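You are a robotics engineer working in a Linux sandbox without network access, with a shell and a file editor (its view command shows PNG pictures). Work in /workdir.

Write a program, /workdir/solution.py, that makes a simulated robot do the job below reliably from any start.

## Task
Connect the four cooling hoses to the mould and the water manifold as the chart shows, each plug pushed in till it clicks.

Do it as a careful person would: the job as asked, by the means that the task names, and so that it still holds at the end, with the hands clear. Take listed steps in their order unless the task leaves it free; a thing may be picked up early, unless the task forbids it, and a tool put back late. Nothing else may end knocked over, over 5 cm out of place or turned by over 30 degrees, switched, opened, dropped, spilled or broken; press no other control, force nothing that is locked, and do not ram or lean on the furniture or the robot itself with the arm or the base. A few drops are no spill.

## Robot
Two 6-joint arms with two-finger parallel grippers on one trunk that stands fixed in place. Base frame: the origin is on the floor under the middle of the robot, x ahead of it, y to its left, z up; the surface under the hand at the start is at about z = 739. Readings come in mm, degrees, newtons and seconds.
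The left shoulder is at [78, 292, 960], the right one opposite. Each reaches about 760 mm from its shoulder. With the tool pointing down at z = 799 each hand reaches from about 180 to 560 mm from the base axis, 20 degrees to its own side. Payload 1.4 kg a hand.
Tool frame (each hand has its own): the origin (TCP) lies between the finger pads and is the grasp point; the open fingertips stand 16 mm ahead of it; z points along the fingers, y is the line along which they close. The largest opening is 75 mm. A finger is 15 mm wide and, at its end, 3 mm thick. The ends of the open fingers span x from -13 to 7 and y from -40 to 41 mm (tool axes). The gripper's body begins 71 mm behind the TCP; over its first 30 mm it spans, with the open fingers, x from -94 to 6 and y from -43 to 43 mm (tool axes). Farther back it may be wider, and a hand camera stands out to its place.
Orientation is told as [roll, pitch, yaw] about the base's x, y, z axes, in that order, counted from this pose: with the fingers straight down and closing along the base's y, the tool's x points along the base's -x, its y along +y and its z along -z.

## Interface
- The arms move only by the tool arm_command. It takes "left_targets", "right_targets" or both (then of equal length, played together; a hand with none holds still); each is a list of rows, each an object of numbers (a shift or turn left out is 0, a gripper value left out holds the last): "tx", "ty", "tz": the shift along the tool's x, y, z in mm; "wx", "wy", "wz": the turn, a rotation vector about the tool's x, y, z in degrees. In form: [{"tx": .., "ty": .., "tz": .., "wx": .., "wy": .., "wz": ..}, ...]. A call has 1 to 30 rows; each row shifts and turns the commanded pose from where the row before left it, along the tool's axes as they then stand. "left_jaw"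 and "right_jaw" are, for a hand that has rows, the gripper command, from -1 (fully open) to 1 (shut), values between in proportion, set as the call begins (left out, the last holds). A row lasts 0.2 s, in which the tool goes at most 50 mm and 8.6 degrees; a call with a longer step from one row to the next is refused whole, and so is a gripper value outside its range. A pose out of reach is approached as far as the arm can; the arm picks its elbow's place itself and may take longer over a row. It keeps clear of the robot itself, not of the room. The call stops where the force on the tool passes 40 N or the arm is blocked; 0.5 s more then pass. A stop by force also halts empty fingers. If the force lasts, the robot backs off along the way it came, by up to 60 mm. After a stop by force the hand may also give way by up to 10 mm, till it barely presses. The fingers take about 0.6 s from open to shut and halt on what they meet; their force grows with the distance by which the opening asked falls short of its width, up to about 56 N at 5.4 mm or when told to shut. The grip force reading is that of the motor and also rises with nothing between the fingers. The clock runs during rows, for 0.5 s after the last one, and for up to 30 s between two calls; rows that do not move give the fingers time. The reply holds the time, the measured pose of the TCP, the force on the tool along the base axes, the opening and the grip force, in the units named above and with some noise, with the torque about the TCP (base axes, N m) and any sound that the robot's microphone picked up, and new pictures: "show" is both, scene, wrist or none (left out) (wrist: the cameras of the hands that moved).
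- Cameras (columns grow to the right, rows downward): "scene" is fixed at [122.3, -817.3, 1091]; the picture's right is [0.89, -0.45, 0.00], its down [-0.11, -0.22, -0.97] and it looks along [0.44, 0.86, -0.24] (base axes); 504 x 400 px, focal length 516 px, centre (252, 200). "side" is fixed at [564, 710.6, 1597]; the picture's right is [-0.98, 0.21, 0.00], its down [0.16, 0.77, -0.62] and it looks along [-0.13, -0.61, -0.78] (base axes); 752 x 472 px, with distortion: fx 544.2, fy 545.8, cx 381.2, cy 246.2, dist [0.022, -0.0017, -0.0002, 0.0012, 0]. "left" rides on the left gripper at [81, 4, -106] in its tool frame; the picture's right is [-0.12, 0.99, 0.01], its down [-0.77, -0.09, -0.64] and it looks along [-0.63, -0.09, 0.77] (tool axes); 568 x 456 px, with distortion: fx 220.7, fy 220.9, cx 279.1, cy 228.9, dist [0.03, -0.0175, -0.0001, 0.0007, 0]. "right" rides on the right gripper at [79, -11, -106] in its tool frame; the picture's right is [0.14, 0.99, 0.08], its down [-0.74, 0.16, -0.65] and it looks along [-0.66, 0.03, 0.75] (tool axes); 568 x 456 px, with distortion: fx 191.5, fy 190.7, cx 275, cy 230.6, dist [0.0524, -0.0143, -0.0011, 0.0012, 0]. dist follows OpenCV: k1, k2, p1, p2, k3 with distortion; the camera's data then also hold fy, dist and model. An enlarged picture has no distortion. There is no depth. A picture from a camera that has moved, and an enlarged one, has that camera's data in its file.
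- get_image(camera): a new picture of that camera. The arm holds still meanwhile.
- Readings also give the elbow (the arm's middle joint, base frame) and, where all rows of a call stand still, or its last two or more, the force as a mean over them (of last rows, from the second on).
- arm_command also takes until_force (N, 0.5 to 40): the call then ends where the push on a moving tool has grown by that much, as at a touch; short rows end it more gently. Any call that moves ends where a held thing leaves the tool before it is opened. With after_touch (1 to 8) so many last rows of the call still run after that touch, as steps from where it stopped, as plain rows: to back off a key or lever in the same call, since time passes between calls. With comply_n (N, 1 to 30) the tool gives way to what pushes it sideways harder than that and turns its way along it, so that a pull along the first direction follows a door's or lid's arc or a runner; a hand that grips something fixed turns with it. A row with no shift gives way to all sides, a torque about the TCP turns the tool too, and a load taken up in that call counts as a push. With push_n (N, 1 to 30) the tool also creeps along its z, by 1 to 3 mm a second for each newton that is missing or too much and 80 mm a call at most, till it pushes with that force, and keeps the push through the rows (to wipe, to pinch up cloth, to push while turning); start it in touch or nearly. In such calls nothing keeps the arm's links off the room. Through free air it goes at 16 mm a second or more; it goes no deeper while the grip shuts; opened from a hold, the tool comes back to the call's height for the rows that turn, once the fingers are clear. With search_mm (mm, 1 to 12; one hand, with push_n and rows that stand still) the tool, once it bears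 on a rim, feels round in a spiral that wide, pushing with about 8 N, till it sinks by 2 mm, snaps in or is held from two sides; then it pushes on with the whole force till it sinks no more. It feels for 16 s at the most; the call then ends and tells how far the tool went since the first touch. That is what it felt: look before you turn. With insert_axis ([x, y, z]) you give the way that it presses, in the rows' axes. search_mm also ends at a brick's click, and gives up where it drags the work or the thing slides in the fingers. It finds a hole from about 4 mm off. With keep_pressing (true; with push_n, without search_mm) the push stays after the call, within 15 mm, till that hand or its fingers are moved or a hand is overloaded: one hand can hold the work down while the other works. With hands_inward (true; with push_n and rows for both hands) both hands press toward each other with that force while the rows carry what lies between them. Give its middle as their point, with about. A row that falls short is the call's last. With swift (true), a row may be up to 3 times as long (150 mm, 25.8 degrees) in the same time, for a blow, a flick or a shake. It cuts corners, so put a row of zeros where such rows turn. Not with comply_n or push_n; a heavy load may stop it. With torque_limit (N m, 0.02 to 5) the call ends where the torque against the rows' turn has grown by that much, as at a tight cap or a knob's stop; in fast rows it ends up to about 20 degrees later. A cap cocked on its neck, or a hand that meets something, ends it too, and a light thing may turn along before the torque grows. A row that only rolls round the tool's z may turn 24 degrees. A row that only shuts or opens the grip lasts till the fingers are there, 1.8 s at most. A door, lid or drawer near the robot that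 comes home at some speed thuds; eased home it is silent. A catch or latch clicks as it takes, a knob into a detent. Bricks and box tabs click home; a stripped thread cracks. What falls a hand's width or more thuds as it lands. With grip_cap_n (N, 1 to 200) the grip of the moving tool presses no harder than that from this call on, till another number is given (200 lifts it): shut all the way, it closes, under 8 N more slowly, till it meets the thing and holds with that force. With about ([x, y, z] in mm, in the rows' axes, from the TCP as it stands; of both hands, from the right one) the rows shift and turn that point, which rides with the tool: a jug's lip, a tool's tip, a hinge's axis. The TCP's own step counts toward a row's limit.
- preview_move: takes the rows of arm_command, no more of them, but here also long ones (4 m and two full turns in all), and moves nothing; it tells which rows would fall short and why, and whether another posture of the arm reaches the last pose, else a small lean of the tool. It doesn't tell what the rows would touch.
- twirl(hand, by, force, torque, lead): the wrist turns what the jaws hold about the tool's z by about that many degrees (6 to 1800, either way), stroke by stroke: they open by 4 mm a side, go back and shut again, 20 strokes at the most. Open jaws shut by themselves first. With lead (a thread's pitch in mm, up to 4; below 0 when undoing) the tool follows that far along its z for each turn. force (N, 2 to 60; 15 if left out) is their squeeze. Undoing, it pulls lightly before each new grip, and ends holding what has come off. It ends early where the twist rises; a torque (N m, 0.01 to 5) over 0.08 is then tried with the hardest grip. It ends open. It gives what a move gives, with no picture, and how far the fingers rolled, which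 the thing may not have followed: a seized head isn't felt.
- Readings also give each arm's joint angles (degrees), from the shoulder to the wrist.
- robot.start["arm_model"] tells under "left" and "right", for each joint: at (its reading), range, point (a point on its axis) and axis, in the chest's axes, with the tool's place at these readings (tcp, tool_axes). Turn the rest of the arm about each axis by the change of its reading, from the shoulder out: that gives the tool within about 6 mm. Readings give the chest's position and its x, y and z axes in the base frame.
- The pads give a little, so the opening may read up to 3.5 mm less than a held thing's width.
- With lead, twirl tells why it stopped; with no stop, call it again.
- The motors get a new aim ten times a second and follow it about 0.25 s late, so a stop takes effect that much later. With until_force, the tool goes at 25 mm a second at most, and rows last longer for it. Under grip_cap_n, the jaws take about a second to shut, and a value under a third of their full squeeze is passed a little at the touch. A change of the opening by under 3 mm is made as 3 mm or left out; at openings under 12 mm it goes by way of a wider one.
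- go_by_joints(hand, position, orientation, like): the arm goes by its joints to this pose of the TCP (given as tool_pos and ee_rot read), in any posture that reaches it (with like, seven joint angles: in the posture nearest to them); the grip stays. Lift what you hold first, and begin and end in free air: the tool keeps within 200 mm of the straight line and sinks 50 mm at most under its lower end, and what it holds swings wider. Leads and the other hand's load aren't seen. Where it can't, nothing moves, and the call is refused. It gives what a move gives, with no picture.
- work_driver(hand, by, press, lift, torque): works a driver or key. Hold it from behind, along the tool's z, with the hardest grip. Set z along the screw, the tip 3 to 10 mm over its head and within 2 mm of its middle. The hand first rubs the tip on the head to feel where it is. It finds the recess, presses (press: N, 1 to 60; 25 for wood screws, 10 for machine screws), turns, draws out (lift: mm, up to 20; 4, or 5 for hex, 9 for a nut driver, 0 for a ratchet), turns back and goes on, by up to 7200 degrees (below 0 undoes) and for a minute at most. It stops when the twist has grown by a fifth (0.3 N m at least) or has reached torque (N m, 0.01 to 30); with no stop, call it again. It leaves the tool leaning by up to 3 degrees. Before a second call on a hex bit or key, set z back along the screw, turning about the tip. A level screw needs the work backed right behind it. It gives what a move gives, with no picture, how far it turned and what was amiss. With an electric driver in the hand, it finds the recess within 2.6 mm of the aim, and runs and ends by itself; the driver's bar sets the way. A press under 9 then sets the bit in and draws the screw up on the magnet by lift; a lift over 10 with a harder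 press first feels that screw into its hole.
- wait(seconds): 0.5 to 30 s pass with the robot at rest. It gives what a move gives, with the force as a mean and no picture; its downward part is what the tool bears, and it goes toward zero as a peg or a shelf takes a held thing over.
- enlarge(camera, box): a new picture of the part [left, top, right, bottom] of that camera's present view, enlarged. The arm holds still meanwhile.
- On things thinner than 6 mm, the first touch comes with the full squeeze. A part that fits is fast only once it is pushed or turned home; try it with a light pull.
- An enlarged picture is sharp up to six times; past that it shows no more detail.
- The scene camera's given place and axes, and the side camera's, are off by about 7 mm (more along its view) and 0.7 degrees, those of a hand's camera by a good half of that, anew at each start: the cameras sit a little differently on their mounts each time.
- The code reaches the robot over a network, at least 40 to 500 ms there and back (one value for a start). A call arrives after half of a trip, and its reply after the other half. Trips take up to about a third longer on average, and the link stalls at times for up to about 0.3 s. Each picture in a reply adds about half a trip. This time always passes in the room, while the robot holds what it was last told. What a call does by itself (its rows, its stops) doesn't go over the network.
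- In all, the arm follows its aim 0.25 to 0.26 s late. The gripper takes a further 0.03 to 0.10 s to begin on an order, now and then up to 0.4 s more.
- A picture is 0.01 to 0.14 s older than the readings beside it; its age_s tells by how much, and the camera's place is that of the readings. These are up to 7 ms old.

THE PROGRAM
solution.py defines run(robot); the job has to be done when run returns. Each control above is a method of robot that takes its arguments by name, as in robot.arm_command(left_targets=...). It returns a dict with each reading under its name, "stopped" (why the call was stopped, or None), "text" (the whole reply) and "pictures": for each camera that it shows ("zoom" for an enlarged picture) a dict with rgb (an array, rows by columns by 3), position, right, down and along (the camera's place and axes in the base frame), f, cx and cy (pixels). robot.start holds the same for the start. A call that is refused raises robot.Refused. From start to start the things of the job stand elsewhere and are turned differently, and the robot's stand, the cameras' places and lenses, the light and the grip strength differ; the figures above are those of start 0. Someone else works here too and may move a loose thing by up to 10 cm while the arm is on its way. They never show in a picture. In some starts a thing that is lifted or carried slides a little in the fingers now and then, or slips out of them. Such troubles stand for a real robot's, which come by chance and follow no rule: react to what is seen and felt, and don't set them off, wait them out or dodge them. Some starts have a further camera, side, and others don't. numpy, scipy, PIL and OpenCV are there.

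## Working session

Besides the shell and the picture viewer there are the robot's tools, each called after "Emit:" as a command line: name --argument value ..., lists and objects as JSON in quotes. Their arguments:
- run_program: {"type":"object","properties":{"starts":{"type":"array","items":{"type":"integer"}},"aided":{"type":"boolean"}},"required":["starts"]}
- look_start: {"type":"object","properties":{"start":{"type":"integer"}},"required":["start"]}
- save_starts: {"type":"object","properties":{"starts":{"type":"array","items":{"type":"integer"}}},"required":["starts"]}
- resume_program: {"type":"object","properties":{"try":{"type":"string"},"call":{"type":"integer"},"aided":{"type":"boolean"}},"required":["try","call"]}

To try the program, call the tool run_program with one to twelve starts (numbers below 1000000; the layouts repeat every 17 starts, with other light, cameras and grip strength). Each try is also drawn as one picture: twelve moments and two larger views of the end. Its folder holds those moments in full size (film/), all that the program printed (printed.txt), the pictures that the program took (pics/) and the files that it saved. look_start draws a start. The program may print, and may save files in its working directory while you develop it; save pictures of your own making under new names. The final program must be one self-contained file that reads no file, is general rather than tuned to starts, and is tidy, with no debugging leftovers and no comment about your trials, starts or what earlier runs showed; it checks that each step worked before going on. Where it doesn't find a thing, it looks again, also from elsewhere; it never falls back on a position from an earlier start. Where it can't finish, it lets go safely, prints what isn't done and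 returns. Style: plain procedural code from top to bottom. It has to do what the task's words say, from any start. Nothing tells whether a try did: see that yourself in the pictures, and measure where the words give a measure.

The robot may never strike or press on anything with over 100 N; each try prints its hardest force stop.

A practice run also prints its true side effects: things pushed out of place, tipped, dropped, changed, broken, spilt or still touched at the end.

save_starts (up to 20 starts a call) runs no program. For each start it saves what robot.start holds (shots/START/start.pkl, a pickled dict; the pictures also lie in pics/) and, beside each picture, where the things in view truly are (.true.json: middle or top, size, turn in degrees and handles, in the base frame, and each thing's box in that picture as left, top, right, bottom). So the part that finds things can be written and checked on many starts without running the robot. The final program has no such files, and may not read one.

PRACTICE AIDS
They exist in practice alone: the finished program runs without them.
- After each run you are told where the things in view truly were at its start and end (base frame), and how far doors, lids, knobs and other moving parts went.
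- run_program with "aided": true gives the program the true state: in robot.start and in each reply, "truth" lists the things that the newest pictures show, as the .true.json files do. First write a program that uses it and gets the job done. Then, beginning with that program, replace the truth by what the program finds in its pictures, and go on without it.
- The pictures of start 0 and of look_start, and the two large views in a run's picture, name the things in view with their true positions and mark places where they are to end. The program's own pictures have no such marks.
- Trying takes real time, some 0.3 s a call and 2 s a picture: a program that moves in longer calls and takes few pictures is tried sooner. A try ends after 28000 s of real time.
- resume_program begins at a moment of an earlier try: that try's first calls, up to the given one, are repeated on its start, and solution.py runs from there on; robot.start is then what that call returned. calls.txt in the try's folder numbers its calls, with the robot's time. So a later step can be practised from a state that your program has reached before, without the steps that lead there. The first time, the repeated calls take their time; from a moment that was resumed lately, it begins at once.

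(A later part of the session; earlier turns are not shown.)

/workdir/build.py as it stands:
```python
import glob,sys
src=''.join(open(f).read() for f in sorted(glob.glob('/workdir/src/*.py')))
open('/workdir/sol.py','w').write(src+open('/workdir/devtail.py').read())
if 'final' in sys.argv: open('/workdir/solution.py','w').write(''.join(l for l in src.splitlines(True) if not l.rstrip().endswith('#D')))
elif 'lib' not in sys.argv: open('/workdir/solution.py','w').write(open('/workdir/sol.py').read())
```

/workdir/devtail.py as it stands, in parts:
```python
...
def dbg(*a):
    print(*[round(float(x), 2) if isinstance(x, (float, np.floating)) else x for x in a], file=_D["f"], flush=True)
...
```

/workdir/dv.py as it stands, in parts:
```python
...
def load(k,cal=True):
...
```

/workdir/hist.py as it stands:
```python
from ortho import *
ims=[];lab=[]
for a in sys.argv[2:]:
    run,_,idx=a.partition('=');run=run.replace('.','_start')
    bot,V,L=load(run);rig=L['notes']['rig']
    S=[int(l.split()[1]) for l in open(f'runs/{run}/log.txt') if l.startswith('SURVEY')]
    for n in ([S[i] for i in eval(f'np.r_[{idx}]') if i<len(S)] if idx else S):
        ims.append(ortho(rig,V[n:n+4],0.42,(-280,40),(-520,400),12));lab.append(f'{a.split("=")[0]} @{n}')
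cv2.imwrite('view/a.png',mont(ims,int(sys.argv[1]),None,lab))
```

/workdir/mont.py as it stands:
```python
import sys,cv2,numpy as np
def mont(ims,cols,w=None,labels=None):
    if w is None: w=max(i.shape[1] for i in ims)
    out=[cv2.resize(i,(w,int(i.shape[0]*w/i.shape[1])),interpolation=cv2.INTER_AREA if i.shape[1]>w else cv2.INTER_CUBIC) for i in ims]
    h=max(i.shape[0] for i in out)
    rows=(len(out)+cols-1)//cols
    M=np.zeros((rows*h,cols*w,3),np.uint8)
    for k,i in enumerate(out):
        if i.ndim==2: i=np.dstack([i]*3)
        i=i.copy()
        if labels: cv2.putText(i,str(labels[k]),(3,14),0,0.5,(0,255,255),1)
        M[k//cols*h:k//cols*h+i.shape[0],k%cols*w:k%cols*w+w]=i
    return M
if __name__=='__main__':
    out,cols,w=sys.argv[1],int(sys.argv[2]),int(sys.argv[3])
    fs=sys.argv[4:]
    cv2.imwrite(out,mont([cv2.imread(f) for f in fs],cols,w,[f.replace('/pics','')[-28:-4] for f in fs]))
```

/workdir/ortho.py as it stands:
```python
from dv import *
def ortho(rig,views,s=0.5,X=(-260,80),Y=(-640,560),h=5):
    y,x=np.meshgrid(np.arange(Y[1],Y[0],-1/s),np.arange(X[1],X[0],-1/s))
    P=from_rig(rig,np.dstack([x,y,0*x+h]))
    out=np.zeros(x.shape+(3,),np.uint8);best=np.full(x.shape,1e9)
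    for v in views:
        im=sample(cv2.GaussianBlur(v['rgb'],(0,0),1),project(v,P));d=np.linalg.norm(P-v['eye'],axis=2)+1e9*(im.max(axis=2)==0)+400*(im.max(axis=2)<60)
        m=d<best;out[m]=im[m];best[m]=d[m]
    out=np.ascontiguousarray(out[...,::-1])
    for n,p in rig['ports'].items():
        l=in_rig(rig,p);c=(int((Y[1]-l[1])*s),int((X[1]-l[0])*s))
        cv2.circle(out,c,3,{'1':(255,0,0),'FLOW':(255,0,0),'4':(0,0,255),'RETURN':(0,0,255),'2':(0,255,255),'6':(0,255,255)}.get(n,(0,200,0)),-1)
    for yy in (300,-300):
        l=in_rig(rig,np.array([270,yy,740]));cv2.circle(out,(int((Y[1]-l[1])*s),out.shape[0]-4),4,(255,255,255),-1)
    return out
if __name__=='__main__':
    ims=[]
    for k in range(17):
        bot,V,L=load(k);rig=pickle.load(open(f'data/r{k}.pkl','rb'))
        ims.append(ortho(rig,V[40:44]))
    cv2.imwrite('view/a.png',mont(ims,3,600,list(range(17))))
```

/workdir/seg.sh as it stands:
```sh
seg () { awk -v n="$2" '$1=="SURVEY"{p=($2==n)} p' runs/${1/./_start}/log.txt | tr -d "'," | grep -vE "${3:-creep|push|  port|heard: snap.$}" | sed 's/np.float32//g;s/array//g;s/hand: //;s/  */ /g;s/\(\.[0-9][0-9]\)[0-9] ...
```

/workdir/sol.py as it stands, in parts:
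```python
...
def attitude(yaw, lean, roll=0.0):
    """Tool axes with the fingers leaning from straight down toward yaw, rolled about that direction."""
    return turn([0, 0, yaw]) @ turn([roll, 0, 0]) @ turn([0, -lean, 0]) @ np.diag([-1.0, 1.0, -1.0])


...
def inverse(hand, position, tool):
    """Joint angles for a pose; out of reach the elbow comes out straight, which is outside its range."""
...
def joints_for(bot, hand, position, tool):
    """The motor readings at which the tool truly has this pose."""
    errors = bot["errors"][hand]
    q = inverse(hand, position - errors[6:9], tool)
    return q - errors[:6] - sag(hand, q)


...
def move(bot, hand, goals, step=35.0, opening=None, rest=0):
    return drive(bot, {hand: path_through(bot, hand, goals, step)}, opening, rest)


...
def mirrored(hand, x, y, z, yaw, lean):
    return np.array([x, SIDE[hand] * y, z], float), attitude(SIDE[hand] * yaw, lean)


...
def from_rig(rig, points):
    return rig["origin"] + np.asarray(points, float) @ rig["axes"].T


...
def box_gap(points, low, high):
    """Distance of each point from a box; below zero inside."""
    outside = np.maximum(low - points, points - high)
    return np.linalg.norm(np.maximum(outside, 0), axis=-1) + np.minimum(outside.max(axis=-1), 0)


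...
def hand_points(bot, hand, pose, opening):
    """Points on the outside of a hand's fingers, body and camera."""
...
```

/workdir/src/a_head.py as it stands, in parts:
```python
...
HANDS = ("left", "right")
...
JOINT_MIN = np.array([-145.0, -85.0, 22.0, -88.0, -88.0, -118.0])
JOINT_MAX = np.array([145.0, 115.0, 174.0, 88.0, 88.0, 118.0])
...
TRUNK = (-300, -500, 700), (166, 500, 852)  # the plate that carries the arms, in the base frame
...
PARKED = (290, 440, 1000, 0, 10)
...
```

```bash
cd /workdir && . ./seg.sh; W=200; seg 018.6 93; echo ------; seg 018.6 102 "  port|heard: snap.$" | head -90
```

```text
SURVEY 93 call 267 [(b -185 -235 10 -105 100) (b -120 329 9 83 99) (r -69 -378 9 -87 94) (r -131 168 10 77 92) (y -38 38 9 -141 50) (y -34 -52 9 -167 49)]
options [(7 5 r True -62) (20 5 l True -62) (40 FLOW r False -235) (41 FLOW l False -235) (52 RETURN r True -378) (66 RETURN r False -378)]
 hose 97 28 (([-196.5 -79.7 21.8]) 20 60 176)
 astride 99 [-0.3 9.8 1.1]
 gripped 6.9
 air 100 (([-155.4 103.6 171.9]) ([-41.3 -31.2 49.2]) ([-27.7 35.8]) [(0.65) (0.62)])
 !! t 430.0 call 281 [left hand out of reach approached as far as the arm can: row 11 (row 11: the arm would meet the other arm; short by 5.0 mm and 3.0 degrees)]
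 !! t 442.0 call 287 [heard: thud]
STEP - 5 right fetch False
------
SURVEY 102 call 295 [(b -185 -236 10 -105 100) (b -120 329 9 83 99) (r -69 -379 9 -87 95) (r -131 168 10 78 91) (y -38 36 9 -140 49) (y -66 -107 9 -171 48) (y -35 -51 9 -166 48)]
options [(19 5 r True -62) (28 5 l True -62) (40 FLOW r False -236) (41 FLOW l False -236) (52 RETURN r True -379) (66 RETURN r False -379)]
 hose 106 28 (([-196.3 -85.1 23.6]) 20 60 176)
 astride 108 [-2.3 11.2 1.8]
 gripped 6.9
 air 109 (([-139.8 114.3 158.6]) ([-38.4 -49.4 35.1]) ([-43. 20.7]) [(0.69) (0.78)])
 air 111 (([-225.3 109.7 135.8]) ([-2.3 9.6 8.9]) ([3.5 5.4]) [(0.60) (0.59)])
 creep 47 [-1.2 -1.9 2.3]
 creep 38 [-0.1 -2.2 2.4]
 creep 30 [-0.6 -0.3 0.2]
 creep 23 [ 0.5 -0.8 0.6]
 shut 113 [-0.7 -0.4 -0.1] [-0.8 -0.5 -0. ] 17.4
 creep 47 [-0.1 -2.3 1.9]
 creep 38 [ 0.5 -3.4 2.4]
 creep 30 [-0.8 0.6 0.6]
 creep 23 [ 0.5 -0.8 0.7]
 shut 114 [ 0.3 0.3 -0.7] [ 0.6 0.9 -0.5] 17.1
 hold 115 0.61 [53.1 0.7 -8.4] [0.9 1. ]
 fits 14.82 10.13
 creep 28 [ 6. 9.1 15.7]
 creep 21 [ 2.4 10. 13.9]
 creep 15 [-0.1 10.1 11. ]
 creep 11 [-0.2 10.7 8.4]
 creep 8 [-0. 10.9 6.5]
 creep 5.5 [-0.2 11.3 5.1]
 creep 3.5 [ 0.5 11.5 3.8]
 creep 3.2 [ 1.7 11.9 2.9]
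 creep 2.9 [ 2.5 11.3 2.6]
 creep 2.6 [ 3.2 10.7 2.6]
 creep 2.3 [ 3.2 10.1 2.7]
 creep 2.0 [3.3 9.6 2.6]
 creep 1.7 [3.8 8.6 2.6]
 entered (0 0.5) [2.1 9. 2. ] [ -8.5 -67.2 -38.9]
 push 3 [1.6 8.8 1.6] 22.24
 push 6 [1.5 8. 1.5] 24.24
 push 9 [1.7 7.4 1.4] 27.92
 push 12 [2. 6.9 0.9] 29.83
 eased [2. 9. 1.8] False 12
 hold 118 0.57 [52.7 0.1 -7.9] [0. 2.1]
 fits 13.75 9.65
 creep 28 [-1.2 -8.1 -0.9]
 creep 21 [-4.7 -8.7 -2.6]
 creep 15 [-7.5 -7.3 -3.9]
 creep 11 [-7.9 -5.4 -6.5]
 creep 8 [-9. -4.9 -6.1]
 creep 5.5 [-8.9 -4.4 -6.7]
 creep 3.5 [-8.1 -4.8 -6. ]
 creep 3.2 [-6.2 -3.6 -5.3]
 creep 2.9 [-4.3 -2.2 -3.2]
 creep 2.6 [-3.2 -1.9 -3.1]
 creep 2.3 [6.8 7. 4.5]
 creep 2.0 [6.6 6.8 4. ]
 creep 1.7 [6.8 6.6 3.6]
 entered (0 2) [3.9 8.5 4. ] [35.9 14.2 21.8]
 push 3 [3.4 8.4 3.9] 8.22
 push 6 [4. 7.7 3.8] 10.8
 push 9 [3.9 6.7 3.5] 15.31
 push 12 [4.1 6.1 3.2] 17.95
 push 15 [4.1 5.6 3. ] 19.72
 push 18 [4. 4.9 2.8] 26.74
 push 21 [4.2 4.6 2.7] 27.51
 !! t 597.4 call 391 [stopped in row 3 (right hand): the arm was blocked; the commanded pose is now the measured one]
 push 24 [-13.3 6.8 -1.2] 3.26
 eased [-5.3 7.2 3.2] False 24
 hold 121 0.52 [50.6 -0.4 -8.3] [-0.8 1.6]
 fits 12.15 8.92
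 creep 28 [17.8 -6.2 4.3]
 creep 21 [14.6 -5.9 2.9]
 creep 15 [11.9 -4.4 0.4]
 creep 11 [ 9.9 -3.5 -1.5]
 creep 8 [ 8. -2.9 -1.8]
 creep 5.5 [ 5.7 -2.7 -1.6]
 creep 3.5 [ 4. -2.6 -1.5]
 creep 3.2 [ 3.7 -2.4 -2.2]
 creep 2.9 [ 3.6 -2.3 -1.4]
 creep 2.6 [ 3. -1.5 -1.7]
 creep 2.3 [ 3. -2. -1.5]
 creep 2.0 [ 2.6 -0.9 -0.7]
 creep 1.7 [ 2.4 -0.8 -0.5]
 entered (2 0) [ 1.3 1.8 -1.9] [ 2. 14.9 7.4]
 push 3 [ 1.1 1.8 -2.1] 10.82
 push 6 [ 1.5 1. -1.7] 9.68
 push 9 [ 1.4 0.6 -1.8] 13.12
 push 12 [ 1.5 -0.3 -1.9] 15.12
 eased [ 1.3 2.7 -1.9] False 12
 hold 124 0.46 [50.7 -0.6 -9.2] [-1.2 0.8]
 fits 13.06 8.95
 creep 28 [18.9 -2.9 3.2]
 creep 21 [15. -3.3 2.7]
 creep 15 [12.7 -2.5 -0.4]
```

```bash
cd /workdir && python3 hist.py 3 018.6 && echo ok
```

```text
ok
```

```bash
cd /workdir && ls runs/018_start6/*.jpg | cat -n | head -30; cat tr.py sn.py vw.py; python3 vw.py 4 380 018.6=113,114,115,116,117,118,119,120
```

```text
     1	runs/018_start6/s01_after_1.jpg
     2	runs/018_start6/s02_show_2.jpg
     3	runs/018_start6/s03_after_2.jpg
     4	runs/018_start6/s04_offered.jpg
     5	runs/018_start6/s05_show_6.jpg
     6	runs/018_start6/s06_after_6.jpg
     7	runs/018_start6/s07_show_3.jpg
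     8	runs/018_start6/s08_after_3.jpg
     9	runs/018_start6/s09_after_5.jpg
    10	runs/018_start6/s10_offered.jpg
    11	runs/018_start6/s11_show_5.jpg
    12	runs/018_start6/s12_after_5.jpg
    13	runs/018_start6/s13_after_FLOW.jpg
    14	runs/018_start6/s14_show_FLOW.jpg
    15	runs/018_start6/s15_after_FLOW.jpg
    16	runs/018_start6/s16_show_RETURN.jpg
    17	runs/018_start6/s17_after_RETURN.jpg
    18	runs/018_start6/s18_show_4.jpg
    19	runs/018_start6/s19_after_4.jpg
    20	runs/018_start6/s20_show_1.jpg
    21	runs/018_start6/s21_after_1.jpg
from dv import *
bot,V,L=load(sys.argv[1].replace('.','_start'));rig=L['notes']['rig'];h=sys.argv[2]
for c,o in L['trace']:
    if float(sys.argv[3])<=o['time_s']<=float(sys.argv[4]) and h in c:
        bot['reply']=o;p,R=tool_pose(bot,h);pc,Rc=true_pose(h,bot['errors'][h],inverse(h,*c[h]))
        print(o['time_s'],inverse(h,*read_pose(o,h)).round(),in_rig(rig,p),'cmd',in_rig(rig,pc),o[h+'_contact_force'],o[h+'_width'],o[h+'_finger_force'])
import sys,glob,cv2,numpy as np
from mont import mont
ims=[];lab=[]
for a in sys.argv[3:]:
    run,_,idx=a.partition('=');F=sorted(glob.glob('runs/'+run.replace('.','_start')+'/s[0-9]*.jpg'))
    for i in (eval('np.r_['+idx+']') if idx else range(len(F))):
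        if i<len(F): ims.append(cv2.imread(F[i])[120:390,0:380]);lab.append(run+' '+F[i].split('/')[-1][1:-4])
cv2.imwrite('view/a.png',mont(ims,int(sys.argv[1]),int(sys.argv[2]),lab))
from dv import *
ims=[];lab=[]
for a in sys.argv[3:]:
    run,idx=a.split('=')
    bot,V,L=load(run.replace('.','_start'))
    for i in eval('np.r_['+idx+']'): ims.append(up(V[i]));lab.append(f"{run} {i}")
cv2.imwrite('view/a.png',mont(ims,int(sys.argv[1]),int(sys.argv[2]),lab))
```

View /workdir/view/a.png

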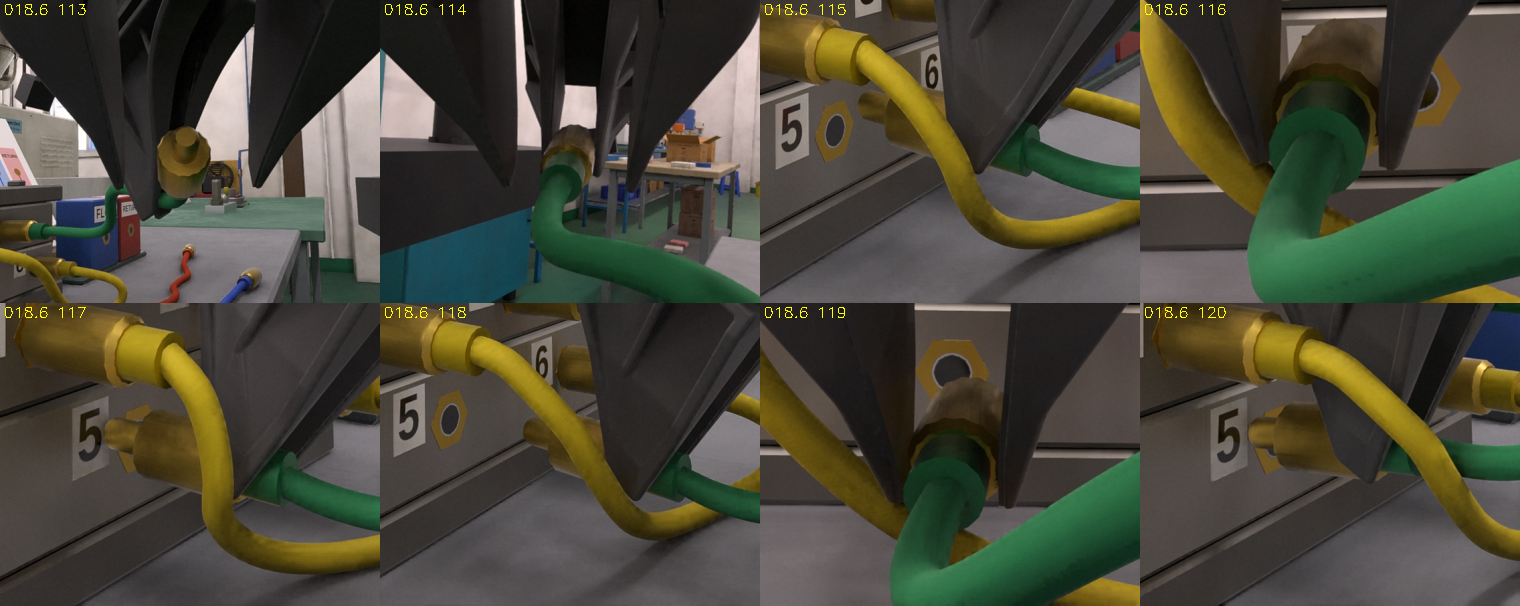

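```bash
cd /workdir && python3 tr.py 018.6 right 528 575 | cut -c1-150 | head -42; python3 sn.py 3 500 018.6=9,10,11
```

```text
529.4 [ 40.  14. 117.  21. -41. -55.] [-215.6   59.   148. ] cmd [-211.7   64.9  153.9] [2.2, 1.7, -2.6] 17.1 49.9
534.2 [ 36.  19. 111.  18.  25.  36.] [-83.7 -20.4 124. ] cmd [-80.6 -27.5 126.2] [-0.1, 2.1, -0.2] 17.1 50.0
536.4 [ 37.  29. 117.  -0.  25.  37.] [-73.2 -12.   57.8] cmd [-80.6 -27.5  36.7] [-4.3, 0.4, 8.7] 17.1 50.4
537.4 [ 37.  29. 117.  -0.  25.  37.] [-73.2 -12.   57.8] cmd [-80.6 -27.5  36.7] [-4.6, -0.6, 7.7] 17.1 49.7
543.2 [ 37.  29. 115.   4.  26.  38.] [-76.7 -11.4  60.7] cmd [-81.2 -20.5  46.6] [-3.9, -2.5, 6.2] 17.1 50.1
544.2 [ 37.  30. 114.   5.  26.  37.] [-73.2 -11.3  59.2] cmd [-74.2 -20.5  46.6] [-4.9, -1.7, 6.4] 17.1 49.9
545.4 [ 36.  30. 114.   4.  24.  36.] [-69.7 -12.1  56.7] cmd [-68.4 -26.2  41. ] [-5.6, 0.9, 7.5] 17.1 49.2
546.6 [ 35.  31. 114.   2.  23.  35.] [-65.9 -12.3  54.1] cmd [-63.9 -31.8  35.4] [-6.2, 0.5, 10.6] 17.1 49.6
547.8 [ 34.  31. 115.   1.  22.  35.] [-62.7 -12.9  52.2] cmd [-60.4 -37.3  29.8] [-7.5, 2.9, 11.1] 17.1 50.2
548.8 [ 34.  31. 115.  -1.  20.  34.] [-60.4 -13.1  50.7] cmd [-57.4 -42.9  25.2] [-7.5, 3.1, 13.7] 17.1 49.9
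549.9 [ 33.  31. 116.  -3.  19.  33.] [-57.7 -13.5  49.3] cmd [-54.9 -48.5  21.6] [-10.5, 2.4, 13.2] 17.1 49.6
550.9 [ 32.  31. 116.  -4.  18.  33.] [-56.3 -13.5  48.1] cmd [-54.5 -54.1  19. ] [-12.3, -0.5, 15.3] 17.1 50.3
551.9 [ 32.  31. 117.  -5.  17.  32.] [-55.1 -14.3  47.5] cmd [-54.6 -59.8  16.9] [-10.0, 2.3, 14.5] 17.1 49.4
552.9 [ 31.  31. 118.  -7.  16.  32.] [-54.  -15.5  47.3] cmd [-54.6 -65.5  15.1] [-8.9, 3.3, 14.7] 17.1 50.2
553.9 [ 31.  31. 119.  -9.  15.  32.] [-53.6 -16.6  47. ] cmd [-54.6 -71.2  13.3] [-9.8, 4.0, 14.8] 17.1 50.0
554.9 [ 30.  30. 120. -10.  14.  31.] [-53.  -17.5  46.8] cmd [-54.5 -76.9  11.4] [-7.8, 5.4, 13.7] 17.1 50.0
555.9 [ 30.  30. 121. -12.  12.  31.] [-52.1 -19.1  46.3] cmd [-54.4 -82.5   9.5] [-9.9, 5.8, 15.7] 17.1 50.2
557.9 [ 29.  30. 121. -13.  10.  30.] [-50.7 -20.   45.4] cmd [-48.7 -88.2   7.7] [-12.2, 4.7, 15.7] 17.1 50.0
559.1 [ 28.  30. 121. -13.  10.  30.] [-49.8 -21.   45.9] cmd [-29.6 -86.8  18.3] [-15.1, 4.8, 15.6] 17.1 49.7
560.3 [ 28.  30. 121. -12.  10.  30.] [-49.1 -21.6  46.4] cmd [-11.  -86.1  30.1] [-17.8, 4.9, 15.7] 17.1 49.7
561.5 [ 28.  30. 121. -13.  11.  30.] [-48.  -22.2  46.6] cmd [  7.  -86.1  43. ] [-21.7, 6.3, 16.4] 17.1 50.1
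562.7 [ 28.  30. 121. -13.  10.  29.] [-46.8 -22.7  46.8] cmd [ 25.1 -87.   57. ] [-24.0, 5.9, 16.7] 17.1 50.3
564.9 [ 28.  30. 121. -13.  10.  30.] [-50.8 -20.3  45.3] cmd [-50.7 -88.2   7.7] [-9.5, 6.1, 16.0] 17.1 50.1
567.1 [ 29.  30. 125. -17.  14.  31.] [-55.7 -29.5  40.4] cmd [-72.7 -88.2   7.7] [-1.8, 7.5, 7.7] 17.1 50.5
569.3 [ 36.  30. 119.   0.  27.  38.] [-80.3 -27.6  43.4] cmd [-88.2 -27.4  38.1] [-1.2, -1.1, 0.8] 17.1 49.6
572.8 [ 36.  31. 115.   7.  27.  37.] [-80.7 -27.2  47.4] cmd [-80.7 -20.   48.6] [-0.6, -1.2, 0.8] 17.1 50.1
573.8 [ 36.  31. 113.   8.  27.  37.] [-77.  -28.2  46.2] cmd [-73.7 -19.9  48.6] [-1.7, -2.8, -0.2] 17.1 49.6
575.0 [ 36.  33. 111.  10.  26.  36.] [-73.8 -27.2  45.7] cmd [-65.5 -14.   50.4] [-3.4, -1.9, 0.6] 17.1 50.4
```

View /workdir/view/a.png

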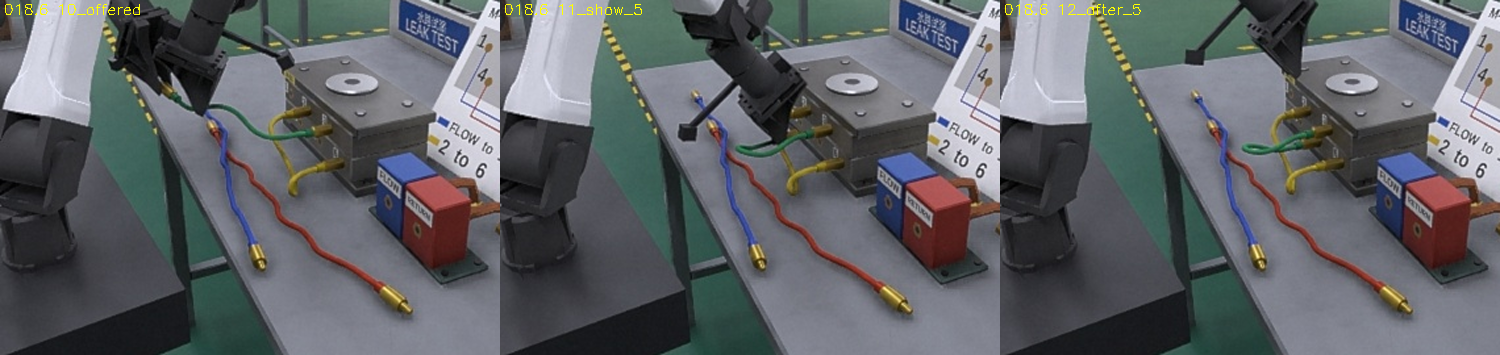

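```bash
cd /workdir && . ./seg.sh; W=190; for n in 104 146 163 168; do seg 018.15 $n | grep -v "entered\|fits"; done; for n in 82 89 101; do seg 018.8 $n; done; seg 018.6 164 "  port|creep" | head -24; python3 hist.py 3 018.15=6:13 018.8=2:7
```

```text
SURVEY 104 call 314 [(r -78 130 9 85 99) (b -120 258 9 86 98) (r -141 -403 10 -107 95) (b -35 -299 9 -68 85) (y -43 85 9 -142 50)]
options [(8 5 r True -63) (19 5 l True -63) (31 FLOW r True -299) (32 FLOW l True -299) (44 FLOW l False -299) (44 FLOW r False -299)]
 hose 108 28 (([-192.8 -58.4 23.4]) 20 15 168)
 astride 110 [ 0.4 -0.2 0.4]
 gripped 6.9
 air 111 (([-190.5 139.4 122.1]) ([-7. -4.7 -8.8]) ([ -3.1 -11.8]) [(0.83) (0.91)])
 air 113 (([-193.7 131. 143.7]) ([-1.8 -1.1 -2.8]) ([-0.9 -1.2]) [(0.71) (0.83)])
 shut 115 [ 0.6 -1.1 0.7] [ 0.4 -1.5 1. ] 17.4
 shut 116 [1.4 0.8 0.8] [2.7 0.3 2.4] 17.4
 hold 117 0.48 [49.4 0.2 -2.1] [0.4 3.1]
 eased [21.7 6.3 8.7] False 21
 hold 120 0.3 [47.5 -0. 18.5] [-0. 11.2]
 hold 122 0.27 [53.8 -0.1 10.2] [-0.2 5.1]
 hold 124 0.2 [64.6 0. 2.3] [ 0. 56.2]
 !! t 643.0 call 400 [heard: thud]
STEP - 5 right fetch False
SURVEY 146 call 512 [(b -130 208 9 68 100) (r -77 130 9 85 98) (r -141 -403 10 -107 95) (y -115 -45 9 75 53) (y -51 1 9 -154 51) (y -45 80 9 -137 50)]
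options [(16 RETURN r False -403) (19 RETURN l False -403) (27 4 l True 130) (40 4 l False 130) (44 4 r False 130) (51 1 l True 208)]
 above 150 [(([-149.5 -428.8 11.4]) [(1.0)])]
 behind 151 [-149.6 -428.8 11.4] 4.91 1.0 0.97 [0 0 0 28 7 30]
 shut 152 [ 0.2 -0.1 -1.6] [ 0. -2.6 -1.7] 17.5
 lay at [-120. -403.6 9.7] -86.99 7
STEP - RETURN right lay True
SURVEY 163 call 586 [(b -134 204 9 70 99) (r -128 -360 10 -91 91) (y -49 80 9 -139 55) (y -117 -41 9 75 53) (y -103 -78 9 -174 51) (y -51 1 9 -155 49)]
options [(17 RETURN l False -360) (17 RETURN r False -360) (26 1 l True 204) (40 1 l False 204)]
 above 167 None
STEP - RETURN left lay False
SURVEY 168 call 599 [(b -134 205 9 71 99) (r -128 -360 10 -91 93) (y -48 80 9 -139 55) (y -117 -42 9 75 55) (y -104 -78 9 -171 50) (y -51 2 9 -155 49)]
options [(24 RETURN r False -360) (26 1 l True 205) (28 RETURN l False -360) (40 1 l False 205)]
 above 172 [(([-129.1 -387.4 11.3]) [(1.0)])]
 behind 173 [-129.3 -387.5 11.4] 4.55 1.0 0.97 [0 0 0 28 7 30]
 shut 174 [-0.5 1. -1.4] [-0.8 -2.5 -1.1] 17.5
 lay at [-120. -360.6 9.7] -76.99 7
STEP - RETURN right lay True
SURVEY 82 call 218 [(b -176 -298 9 -91 93) (r -118 -390 9 -82 87) (g -113 -192 9 134 84) (b -114 261 8 95 84) (g -49 -447 8 -83 77) (y -110 27 8 69 52) (y -120 -8 8 96 52) (y -53 13 9 -148 4
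options [(18 5 r False -447) (19 5 r False -192) (21 5 l False -192) (28 3 r False -447) (29 3 r False -192) (29 FLOW l True -298)]
 above 86 [(([ -47.1 -473.8 8.9]) [(0.98)])]
 behind 87 [ -47.2 -474.6 6.6] 1.83 0.98 0.82 [0 33 0 34 7 30]
 shut 88 [ 0.9 -0.9 0. ] [ 0.3 -1.9 -0. ] 16.0
 lay at [ -80. -427.7 9.7] -83.18 7
STEP - 5 right lay True
SURVEY 89 call 244 [(b -175 -299 9 -91 93) (r -118 -391 9 -82 89) (g -110 -170 8 127 88) (b -113 262 8 96 84) (g -80 -433 8 -89 78) (y -107 28 8 68 52) (y -118 -68 8 124 52) (y -118 -2 8 -96
options [(7 5 l True -433) (16 3 l True -433) (17 5 r False -170) (18 5 l False -170) (18 5 r False -433) (23 5 l False -433)]
 above 93 [(([ -75.5 -461.4 5.8]) [(0.78)])]
STEP - 5 left lay False
SURVEY 101 call 285 [(b -175 -299 8 -91 93) (r -118 -392 9 -82 88) (g -102 -172 8 117 87) (g -96 -442 8 -91 84) (b -114 262 8 95 84) (y -112 16 8 74 52) (y -54 14 9 -148 48) (y -114 -37 8 12
options [(18 5 l True -442) (20 5 r False -442) (26 5 l False -172) (27 3 l True -442) (28 5 r False -172) (29 FLOW l True -299)]
 above 105 [(([ -94.2 -472.5 7.4]) [(0.80)])]
 behind 106 [-101.7 -445.3 22.9] -8.88 0.67 0.49 [0 33 30 34 7 22]
 shut 107 [ 4.5 -0.3 2.5] [ 4.2 -0.2 3.3] 0.0
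STEP - 5 left lay False
SURVEY 164 call 649 [(b -116 217 10 82 93) (y -35 39 9 -143 54) (y -36 -33 9 166 53)]
options [(4 1 r True 217) (6 1 l True 217) (16 1 l False 217) (16 1 r False 217)]
 above 168 [(([-115.5 246.5 8.7]) [(0.76)])]
 behind 169 [-115.6 246.9 7.6] 3.17 0.64 0.77 [0 35.0 0 44.0 7 30]
 shut 170 [-3.1 -0.6 -0.8] [-5.6 -2.3 1. ] 17.1
 hold 171 0.77 [ 41.2 0.4 -11.8] [ 0.3 -3.1]
 fits 10.79 10.79
 entered (0 0.5) [ 5.8 -1.7 0.1] [ 1.4 10.5 -0.7]
 push 3 [ 8.5 -1.7 0.1] 8.66
 push 6 [ 9.3 -2.5 0.1] 11.61
 push 9 [10. -3.3 -0.2] 15.24
 push 12 [11.1 -4. 0. ] 16.92
 push 15 [11. -4.8 -0.1] 21.26
 push 18 [11.7 -5.4 -0.3] 21.5
 push 21 [12.1 -6.2 -0.5] 27.09
 push 24 [12.5 -6.7 -0.5] 30.1
 !! t 1000.4 call 699 [stopped in row 2 (right hand): the force on the tool passed its limit at 40 N (the readings are from after the stop); the commanded pose is now the measured one]
 push 27 [ 2.4 -0.3 -4.5] 2.93
 eased [10.4 -2. 0. ] False 27
 hold 174 0.5 [ 41.7 0.6 -13.1] [ 0.9 -6.9]
 fits 12.99 12.99
 entered (0 2) [ 5.7 -1.2 2.7] [ 1.4 10.6 -11.3]
 push 3 [ 9.1 -1.3 2.8] 8.08
 push 6 [10.1 -2.2 2.7] 15.1
```

View /workdir/view/a.png

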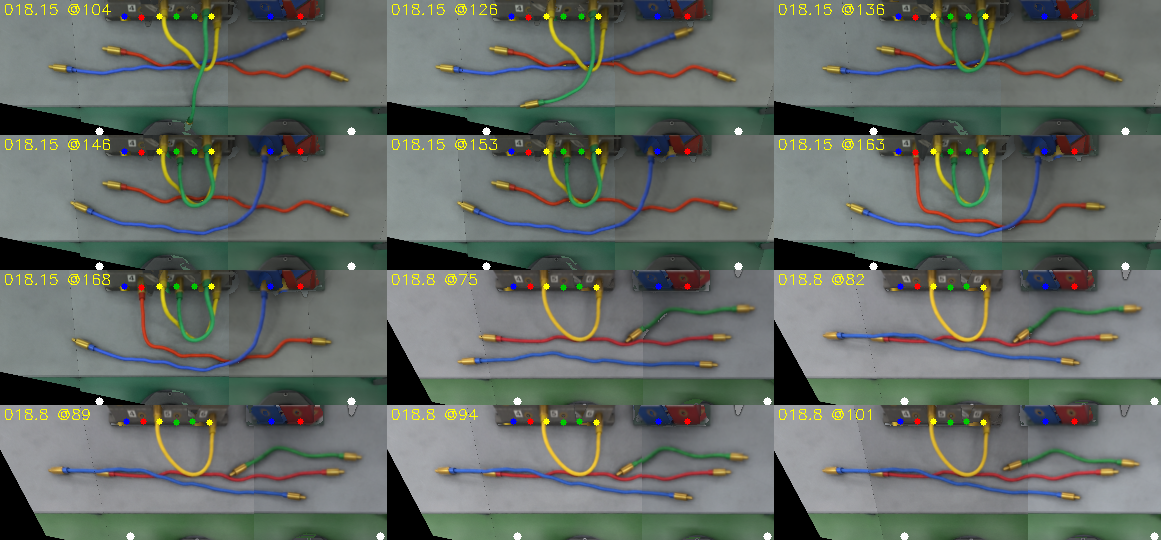

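```bash
cd /workdir && cat > m1.py <<'E'
from dv import *
bot,V,L=load('018_start15');rig=L['notes']['rig'];print(rig['origin'],rig['yaw'],from_rig(rig,[-128,-360,9]))
bot['errors']={h:np.zeros(15) for h in HANDS}
def lim(hand,p,R):
    q=joints_for(bot,hand,p,R);r=np.minimum(q-JOINT_MIN,JOINT_MAX-q);t=box_gap(hand_points(bot,hand,(p,R),40),*TRUNK).min()-8
    return ('T',t) if t<r.min() else ('abcdef'[r.argmin()],r.min())
for hd,lean in ((-90,35),(-100,35),(-75,35),(-90,25),(90,35)):
    print('right hand, heading',hd,'lean',lean, ' y:',*range(200,-651,-50))
    for x in (330,370,410,450,490,530):
        print(x,' '.join('%s%-3d'%min((lim('right',np.array([x,y,755.+l]),attitude(hd,lean)) for l in(0,50)),key=lambda a:a[1]) for y in range(200,-651,-50)))
for k in range(17):
    r=pickle.load(open(f'data/r{k}.pkl','rb'));print(k,r['origin'].round(),round(r['yaw']),end='; ')
E
python3 m1.py
```

```text
[487.7 148.3 730.4] 3.0124177255175737 [ 378.8 -217.9  739.4]
right hand, heading -90 lean 35  y: 200 150 100 50 0 -50 -100 -150 -200 -250 -300 -350 -400 -450 -500 -550 -600 -650
330 f-40 f-38 f-36 f-33 f-30 f-26 f-21 f-15 f-7  f1   f12  f25  c37  c38  c41  c47  c54  c63 
370 f-37 f-35 f-33 f-30 f-26 f-22 f-17 f-11 f-4  f4   f14  f25  f37  f47  c51  c56  e60  e63 
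410 f-34 f-32 f-30 f-26 f-23 f-19 f-14 f-8  f-1  f7   f16  f26  f36  f45  f54  e57  e59  e61 
450 f-32 f-29 f-27 f-24 d-21 f-16 f-11 f-5  f1   f9   f17  f26  f35  f43  f51  e56  d58  c52 
490 f-29 f-27 f-24 f-21 d-20 d-18 d-10 f-2  f3   f10  f18  f26  f34  f42  d49  d50  c47  c36 
530 f-27 f-24 f-22 d-19 d-18 d-17 d-15 d-13 d5   f12  f19  f26  f34  d38  d40  c37  c27  c5  
right hand, heading -100 lean 35  y: 200 150 100 50 0 -50 -100 -150 -200 -250 -300 -350 -400 -450 -500 -550 -600 -650
330 f-48 f-46 f-44 f-41 f-38 f-34 f-30 f-24 f-17 f-8  f1   f13  f26  f37  c46  c51  e58  e60 
370 f-45 f-43 f-41 f-38 f-35 f-31 f-26 f-20 f-13 f-5  f3   f14  f24  f35  f44  f52  e57  e58 
410 f-42 f-40 f-38 f-35 f-32 f-28 f-23 f-17 f-11 f-3  f4   f14  f23  f33  f41  f49  e56  d55 
450 f-40 f-38 f-35 f-32 f-29 f-25 f-20 f-15 f-8  f-1  f6   f14  f23  f31  f39  f46  d49  c45 
490 f-38 f-35 f-33 f-30 f-26 f-22 d-21 f-12 f-6  f0   f6   f14  f22  f30  f37  d40  c39  c25 
530 f-36 f-33 f-30 f-27 f-24 d-21 d-19 d-17 d-10 f0   f7   f14  f21  d26  d28  c26  c11  c-8 
right hand, heading -75 lean 35  y: 200 150 100 50 0 -50 -100 -150 -200 -250 -300 -350 -400 -450 -500 -550 -600 -650
330 f-27 f-25 f-23 f-20 f-17 f-12 f-7  f0   f7   f18  f30  c31  c30  c31  c35  c41  c49  c59 
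370 f-24 f-22 d-21 d-20 f-13 f-8  f-2  f3   f12  f21  f32  c41  c40  c41  c45  c51  c58  c67 
410 f-21 d-20 d-19 d-18 f-9  f-4  f1   f7   f15  f24  f34  f44  c51  c52  c55  c60  e66  b68 
450 d-19 d-18 d-17 d-16 d-15 f0   f4   f11  f18  f26  f35  f44  f53  e57  e60  e62  e65  c60 
490 d-18 d-17 d-16 d-15 d-13 d-11 f7   f13  f20  f28  f36  f44  f52  e57  e59  e61  c57  c46 
530 d-16 d-15 d-14 d-13 d-11 d-9  c-8  d12  f23  f30  f37  f45  d50  d53  d55  c50  c41  c27 
right hand, heading -90 lean 25  y: 200 150 100 50 0 -50 -100 -150 -200 -250 -300 -350 -400 -450 -500 -550 -600 -650
330 f-37 f-35 f-32 f-29 f-25 f-20 f-15 f-8  f0   f9   f20  f32  c39  c41  c46  c53  c62  d62 
370 f-34 f-31 f-28 f-25 f-21 f-16 f-11 f-4  f3   f12  f21  f31  f41  f51  c56  d61  d60  d57 
410 f-31 f-28 f-25 f-22 f-18 f-13 f-7  f-1  f5   f13  f22  f31  f40  f48  f56  d55  d54  d50 
450 f-28 f-25 f-22 f-19 f-15 f-10 f-5  f0   f7   f15  f23  f31  f39  f46  d50  d49  d47  c40 
490 f-25 f-22 f-19 f-16 d-13 d-12 f-2  f3   f9   f16  f23  f30  f38  d42  d42  d41  c36  c17 
530 f-23 f-20 f-17 f-13 d-12 d-10 d-9  f5   f10  f17  f23  d30  d32  d34  d33  c26  c6   c-8 
right hand, heading 90 lean 35  y: 200 150 100 50 0 -50 -100 -150 -200 -250 -300 -350 -400 -450 -500 -550 -600 -650
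330 c43  c61  e66  c63  c54  c47  c41  c38  c37  f25  f12  f1   f-7  f-15 f-21 f-26 f-30 f-33
370 c30  c50  e65  e63  e60  c56  c51  f47  f37  f25  f14  f4   f-4  f-11 f-17 f-22 f-26 f-30
410 c6   c37  c53  e61  e59  e57  f54  f45  f36  f26  f16  f7   f-1  f-8  f-14 f-19 f-23 f-26
450 c-8  c16  c39  c52  d58  e56  f51  f43  f35  f26  f17  f9   f1   f-5  f-11 f-16 d-21 f-24
490 c-8  c-8  c16  c36  c47  d50  d49  f42  f34  f26  f18  f10  f3   f-2  d-10 d-18 d-20 f-21
530 c-8  c-8  c-8  c5   c27  c37  d40  d38  f34  f26  f19  f12  d5   d-13 d-15 d-17 d-18 d-19
0 [486. 115. 738.] -4; 1 [491. 118. 739.] -1; 2 [481. 169. 740.] 5; 3 [480. 132. 731.] -3; 4 [486.  12. 737.] -1; 5 [508.  46. 730.] -3; 6 [505. -87. 736.] -8; 7 [507.  70. 742.] 3; 8 [535. 242. 728.] 7; 9 [497.  21. 730.] 1; 10 [533. 187. 737.] 3; 11 [521. 162. 737.] 0; 12 [503.  45. 732.] -2; 13 [466.  97. 737.] 0; 14 [477. 154. 741.] 4; 15 [488. 148. 731.] 3; 16 [473.  62. 741.] -3; 
```

```bash
cd /workdir && cat > hs.py <<'E'
import sys,glob,re
F=[];P=[]
for r in sys.argv[1:]:
  for d in sorted(glob.glob(f'runs/{r}_start*')):
    h=None;e=[]
    for l in open(d+'/log.txt'):
        w=l.replace('[',' ').replace(']',' ').split()
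        if not w: continue
        if w[0]=='hold' and h is None: h=(float(w[3]),float(w[5]),float(w[7]))
        if w[0]=='eased': e.append(w[-1] if w[-2]=='True' else 'x')
        if w[0]=='STEP':
            if h: (F if w[4]=='fetch' else P).append('%s%s:%.0f/%.0f/%.0f=%s'%(w[2][0],w[3][0],*h,','.join(e)))
            h=None;e=[]
print('fetch',*F);print('pick',*P)
E
python3 hs.py 017 018; grep -n "" runs/018_start3/calls.txt | sed -n '1,3p' | cut -c1-200; grep -n "!!" runs/018_start3/log.txt | grep -v snap | cut -c1-220 | head -12; grep SURVEY runs/018_start3/log.txt | cut -c1-24 | tail -4
```

```text
fetch 6l:48/-5/1=21 5r:50/-3/2=21 6l:45/-6/1=21 5r:46/-3/1=18 6l:44/-4/1=21 6l:50/-8/1=18 5r:49/-5/1=21 6l:48/-3/1=24 5r:49/-2/3=x 6l:49/-6/1=21 5r:47/-10/1=21 6l:44/-9/1=24 5r:48/-7/1=21 6l:45/-9/0=21 5r:47/-9/1=21 6r:48/-11/-4=21 5r:53/-8/1=x,x,x,21 6l:45/-6/1=21
pick 2l:47/-9/-2=18 3r:44/-12/-0=21 2l:42/-10/-4=18 3r:41/-10/-3=21 2l:44/-10/-1=21 2l:46/-9/-2=18 3r:45/-11/2=21 Fl:47/-9/-2=18 Rr:44/-8/-2=18 4l:45/-9/-2=18 1l:46/-9/-2=24 2l:47/-12/1=18 3l:40/-11/-2=24 5r:39/-6/-5=18 Fr:48/-10/-1=21 4l:45/-9/-2=18 2l:43/-10/-4=21 2l:44/-9/-2=21 3l:39/-7/1=21 Fl:43/-10/-3=18 2l:38/-12/2=18 3r:42/-9/-2=18 Fr:44/-9/-2=21 Rr:43/-8/-2=18 4l:42/-8/-1=18 1l:44/-9/-2=21 2l:44/-12/-1=21 3r:41/-9/-2=21 2l:43/-9/-2=18 3r:47/-10/1=21 Fr:47/-11/-3=21 Rr:46/-12/-4=21 4r:33/-10/-6=18 1r:41/-12/-3=x,15 2l:45/-9/2=18
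1:1 3.0 s arm_command
2:2 3.4 s enlarge
3:3 3.6 s enlarge
213:   !! t 687.7 call 435 ['stopped in row 8 (left hand): the arm was blocked (arm near the other arm); the commanded pose is now the measured one']
216:   !! t 691.9 call 440 ['left hand out of reach, approached as far as the arm can: row 1 (row 1: joint 3, 4 at its end (1 is at the shoulder); short by 35.0 mm and 5.0 degrees)']
217:   !! t 695.6 call 441 ['right hand out of reach, approached as far as the arm can: row 15 (row 15: the arm would meet the other arm; short by 7.0 mm and 6.0 degrees)']
219:   !! t 697.4 call 443 ['right hand out of reach, approached as far as the arm can: row 3 (row 3: the arm would meet the other arm; short by 2.0 mm and 7.0 degrees)']
220:   !! t 698.4 call 444 ['left hand out of reach, approached as far as the arm can: row 1 (row 1: joint 3, 4 at its end (1 is at the shoulder); short by 35.0 mm and 5.0 degrees)']
221:   !! t 700.8 call 446 ['right hand out of reach, approached as far as the arm can: row 1 (row 1: the arm would meet the other arm; short by 6.0 mm and 0.0 degrees)']
222:   !! t 701.6 call 447 ['right hand out of reach, approached as far as the arm can: row 1 (row 1: the arm would meet the other arm; short by 12.0 mm and 0.0 degrees)']
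224:   !! t 702.8 call 449 ['left hand out of reach, approached as far as the arm can: row 1 (row 1: joint 3, 4 at its end (1 is at the shoulder); short by 34.0 mm and 8.0 degrees)', 'right hand out of reach, approached 
227:   !! t 710.3 call 455 ['left hand out of reach, approached as far as the arm can: row 1 (row 1: joint 3, 4 at its end (1 is at the shoulder); short by 22.0 mm and 8.0 degrees)']
236:   !! t 734.3 call 472 ['left hand out of reach, approached as far as the arm can: row 3 (row 3: joint 3 at its end (1 is at the shoulder); short by 11.0 mm and 0.0 degrees)']
238:   !! t 737.9 call 475 ['left hand out of reach, approached as far as the arm can: row 1 (row 1: joint 3 at its end (1 is at the shoulder); short by 23.0 mm and 4.0 degrees)']
241:   !! t 740.7 call 480 ['left hand out of reach, approached as far as the arm can: row 1 (row 1: joint 3 at its end (1 is at the shoulder); short by 33.0 mm and 4.0 degrees)']
SURVEY 136 call 453 [('r
SURVEY 143 call 479 [('r
SURVEY 148 call 492 [('r
SURVEY 153 call 505 [('b
```

```bash
cd /workdir && python3 - <<'E'
import pickle
L=pickle.load(open('runs/018_start3/log.pkl','rb'))
for c,o in L['trace']:
    if 672<o['time_s']<693: print(o['time_s'],list(c),o['left_joint angles'],o['left_tool_pos'],o['right_tool_pos'])
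E
cat > b1.py <<'E'
dbg(bot["reply"]["left_joint angles"])
move(bot, "right", [mirrored("right", *PARKED)])
q = inverse("left", np.array([290, 440, 1000.]), attitude(0, 10))
for like in (q.tolist(), q.tolist() + [0], None):
    try:
        k = {} if like is None else {"like": like}
        o = robot.go_by_joints(hand="left", position=[290, 440, 1000], orientation=[0, -10, 0], **k)
        dbg(like, o["text"]); break
    except robot.Refused as e:
        dbg("refused", like, e)
E
CALL=441 python3 res.py 018_start3 "{}" b1.py
```

```text
672.2 ['left'] [58.6, 90.7, 0.0, 0.4, 62.7, 64.5, -45.3] [339.6, -240.9, 785.4] [297.3, -446.6, 999.5]
673.1 ['left'] [58.6, 90.7, 0.0, 0.4, 62.7, 64.5, -45.3] [339.6, -240.9, 785.4] [297.3, -446.6, 999.5]
674.0 ['left'] [58.6, 90.7, 0.0, 0.4, 62.7, 64.5, -45.3] [339.6, -240.9, 785.4] [297.3, -446.6, 999.5]
674.9 ['left'] [58.6, 90.7, 0.0, 0.4, 62.7, 64.5, -45.3] [339.6, -240.9, 785.4] [297.3, -446.6, 999.5]
677.0 ['left'] [58.6, 90.7, 0.0, 0.4, 62.7, 64.5, -45.3] [339.6, -240.9, 785.3] [297.3, -446.6, 999.5]
679.3 ['left'] [58.6, 90.7, 0.0, 0.4, 62.7, 64.5, -45.3] [339.6, -240.9, 785.3] [297.3, -446.6, 999.5]
680.2 ['right'] [58.6, 90.7, 0.0, 0.4, 62.7, 64.5, -45.3] [339.6, -240.9, 785.3] [297.3, -446.6, 999.5]
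682.5 ['left'] [58.8, 90.5, 0.0, 1.4, 61.7, 64.9, -45.1] [339.3, -242.6, 782.6] [297.3, -446.6, 999.5]
683.8 ['left'] [58.4, 87.5, 0.0, 1.5, 65.3, 64.8, -45.5] [339.4, -235.8, 807.6] [297.3, -446.6, 999.5]
685.2 ['left'] [57.2, 74.0, 0.0, 11.7, 76.7, 64.0, -47.1] [325.2, -191.6, 875.6] [297.3, -446.6, 999.5]
687.7 ['left', 'right'] [51.9, 76.0, 0.0, 0.7, 89.1, 72.3, -24.8] [355.1, -130.0, 898.0] [319.2, -247.8, 991.9]
691.9 ['left'] [51.9, 76.0, 0.0, 0.7, 89.1, 72.3, -24.8] [355.0, -130.1, 898.0] [319.1, -247.8, 991.9]
time at that call 695.6
```

Emit:
resume_program --try "018_start3" --call 441 --aided true

```text
start 3: the program ran to its end; ended at 704 s after 4 calls; force stops 0; side effects: none; picture: runs/019_start3/film.png
truly, at the start (base frame, mm): blue hose middle [337.0, 101.0, 736.0]; blue hose plug middle [370.0, 384.0, 741.0], turned -9.0 degrees; blue hose plug middle [308.0, -183.0, 741.0], turned -4.0 degrees; red hose middle [383.0, -12.0, 737.0]; red hose plug middle [446.0, 254.0, 741.0], turned -20.0 degrees; red hose plug middle [348.0, -283.0, 741.0], turned -11.0 degrees; yellow hose middle [492.0, 270.0, 738.0]; yellow hose plug middle [554.0, 408.0, 741.0], turned -30.0 degrees; yellow hose plug middle [445.0, 125.0, 741.0], turned 165.0 degrees; green hose middle [445.0, -141.0, 738.0]; green hose plug middle [474.0, -2.0, 741.0], turned 168.0 degrees; green hose plug middle [414.0, -279.0, 741.0], turned -16.0 degrees
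truly, at the end (base frame, mm): blue hose middle [328.0, 76.0, 746.0]; blue hose plug middle [349.0, 345.0, 741.0], turned -21.0 degrees; blue hose plug middle [465.0, -111.0, 778.0], turned 144.0 degrees; red hose middle [389.0, 40.0, 737.0]; red hose plug middle [426.0, 311.0, 741.0], turned -6.0 degrees; red hose plug middle [342.0, -229.0, 741.0], turned -17.0 degrees; yellow hose middle [398.0, 96.0, 776.0]; yellow hose plug middle [480.0, 153.0, 809.0], turned -79.0 degrees; yellow hose plug middle [473.0, 30.0, 770.0], turned -158.0 degrees; green hose middle [396.0, 92.0, 789.0]; green hose plug middle [478.0, 112.0, 771.0], turned 87.0 degrees; green hose plug middle [475.0, 70.0, 809.0], turned 132.0 degrees
```

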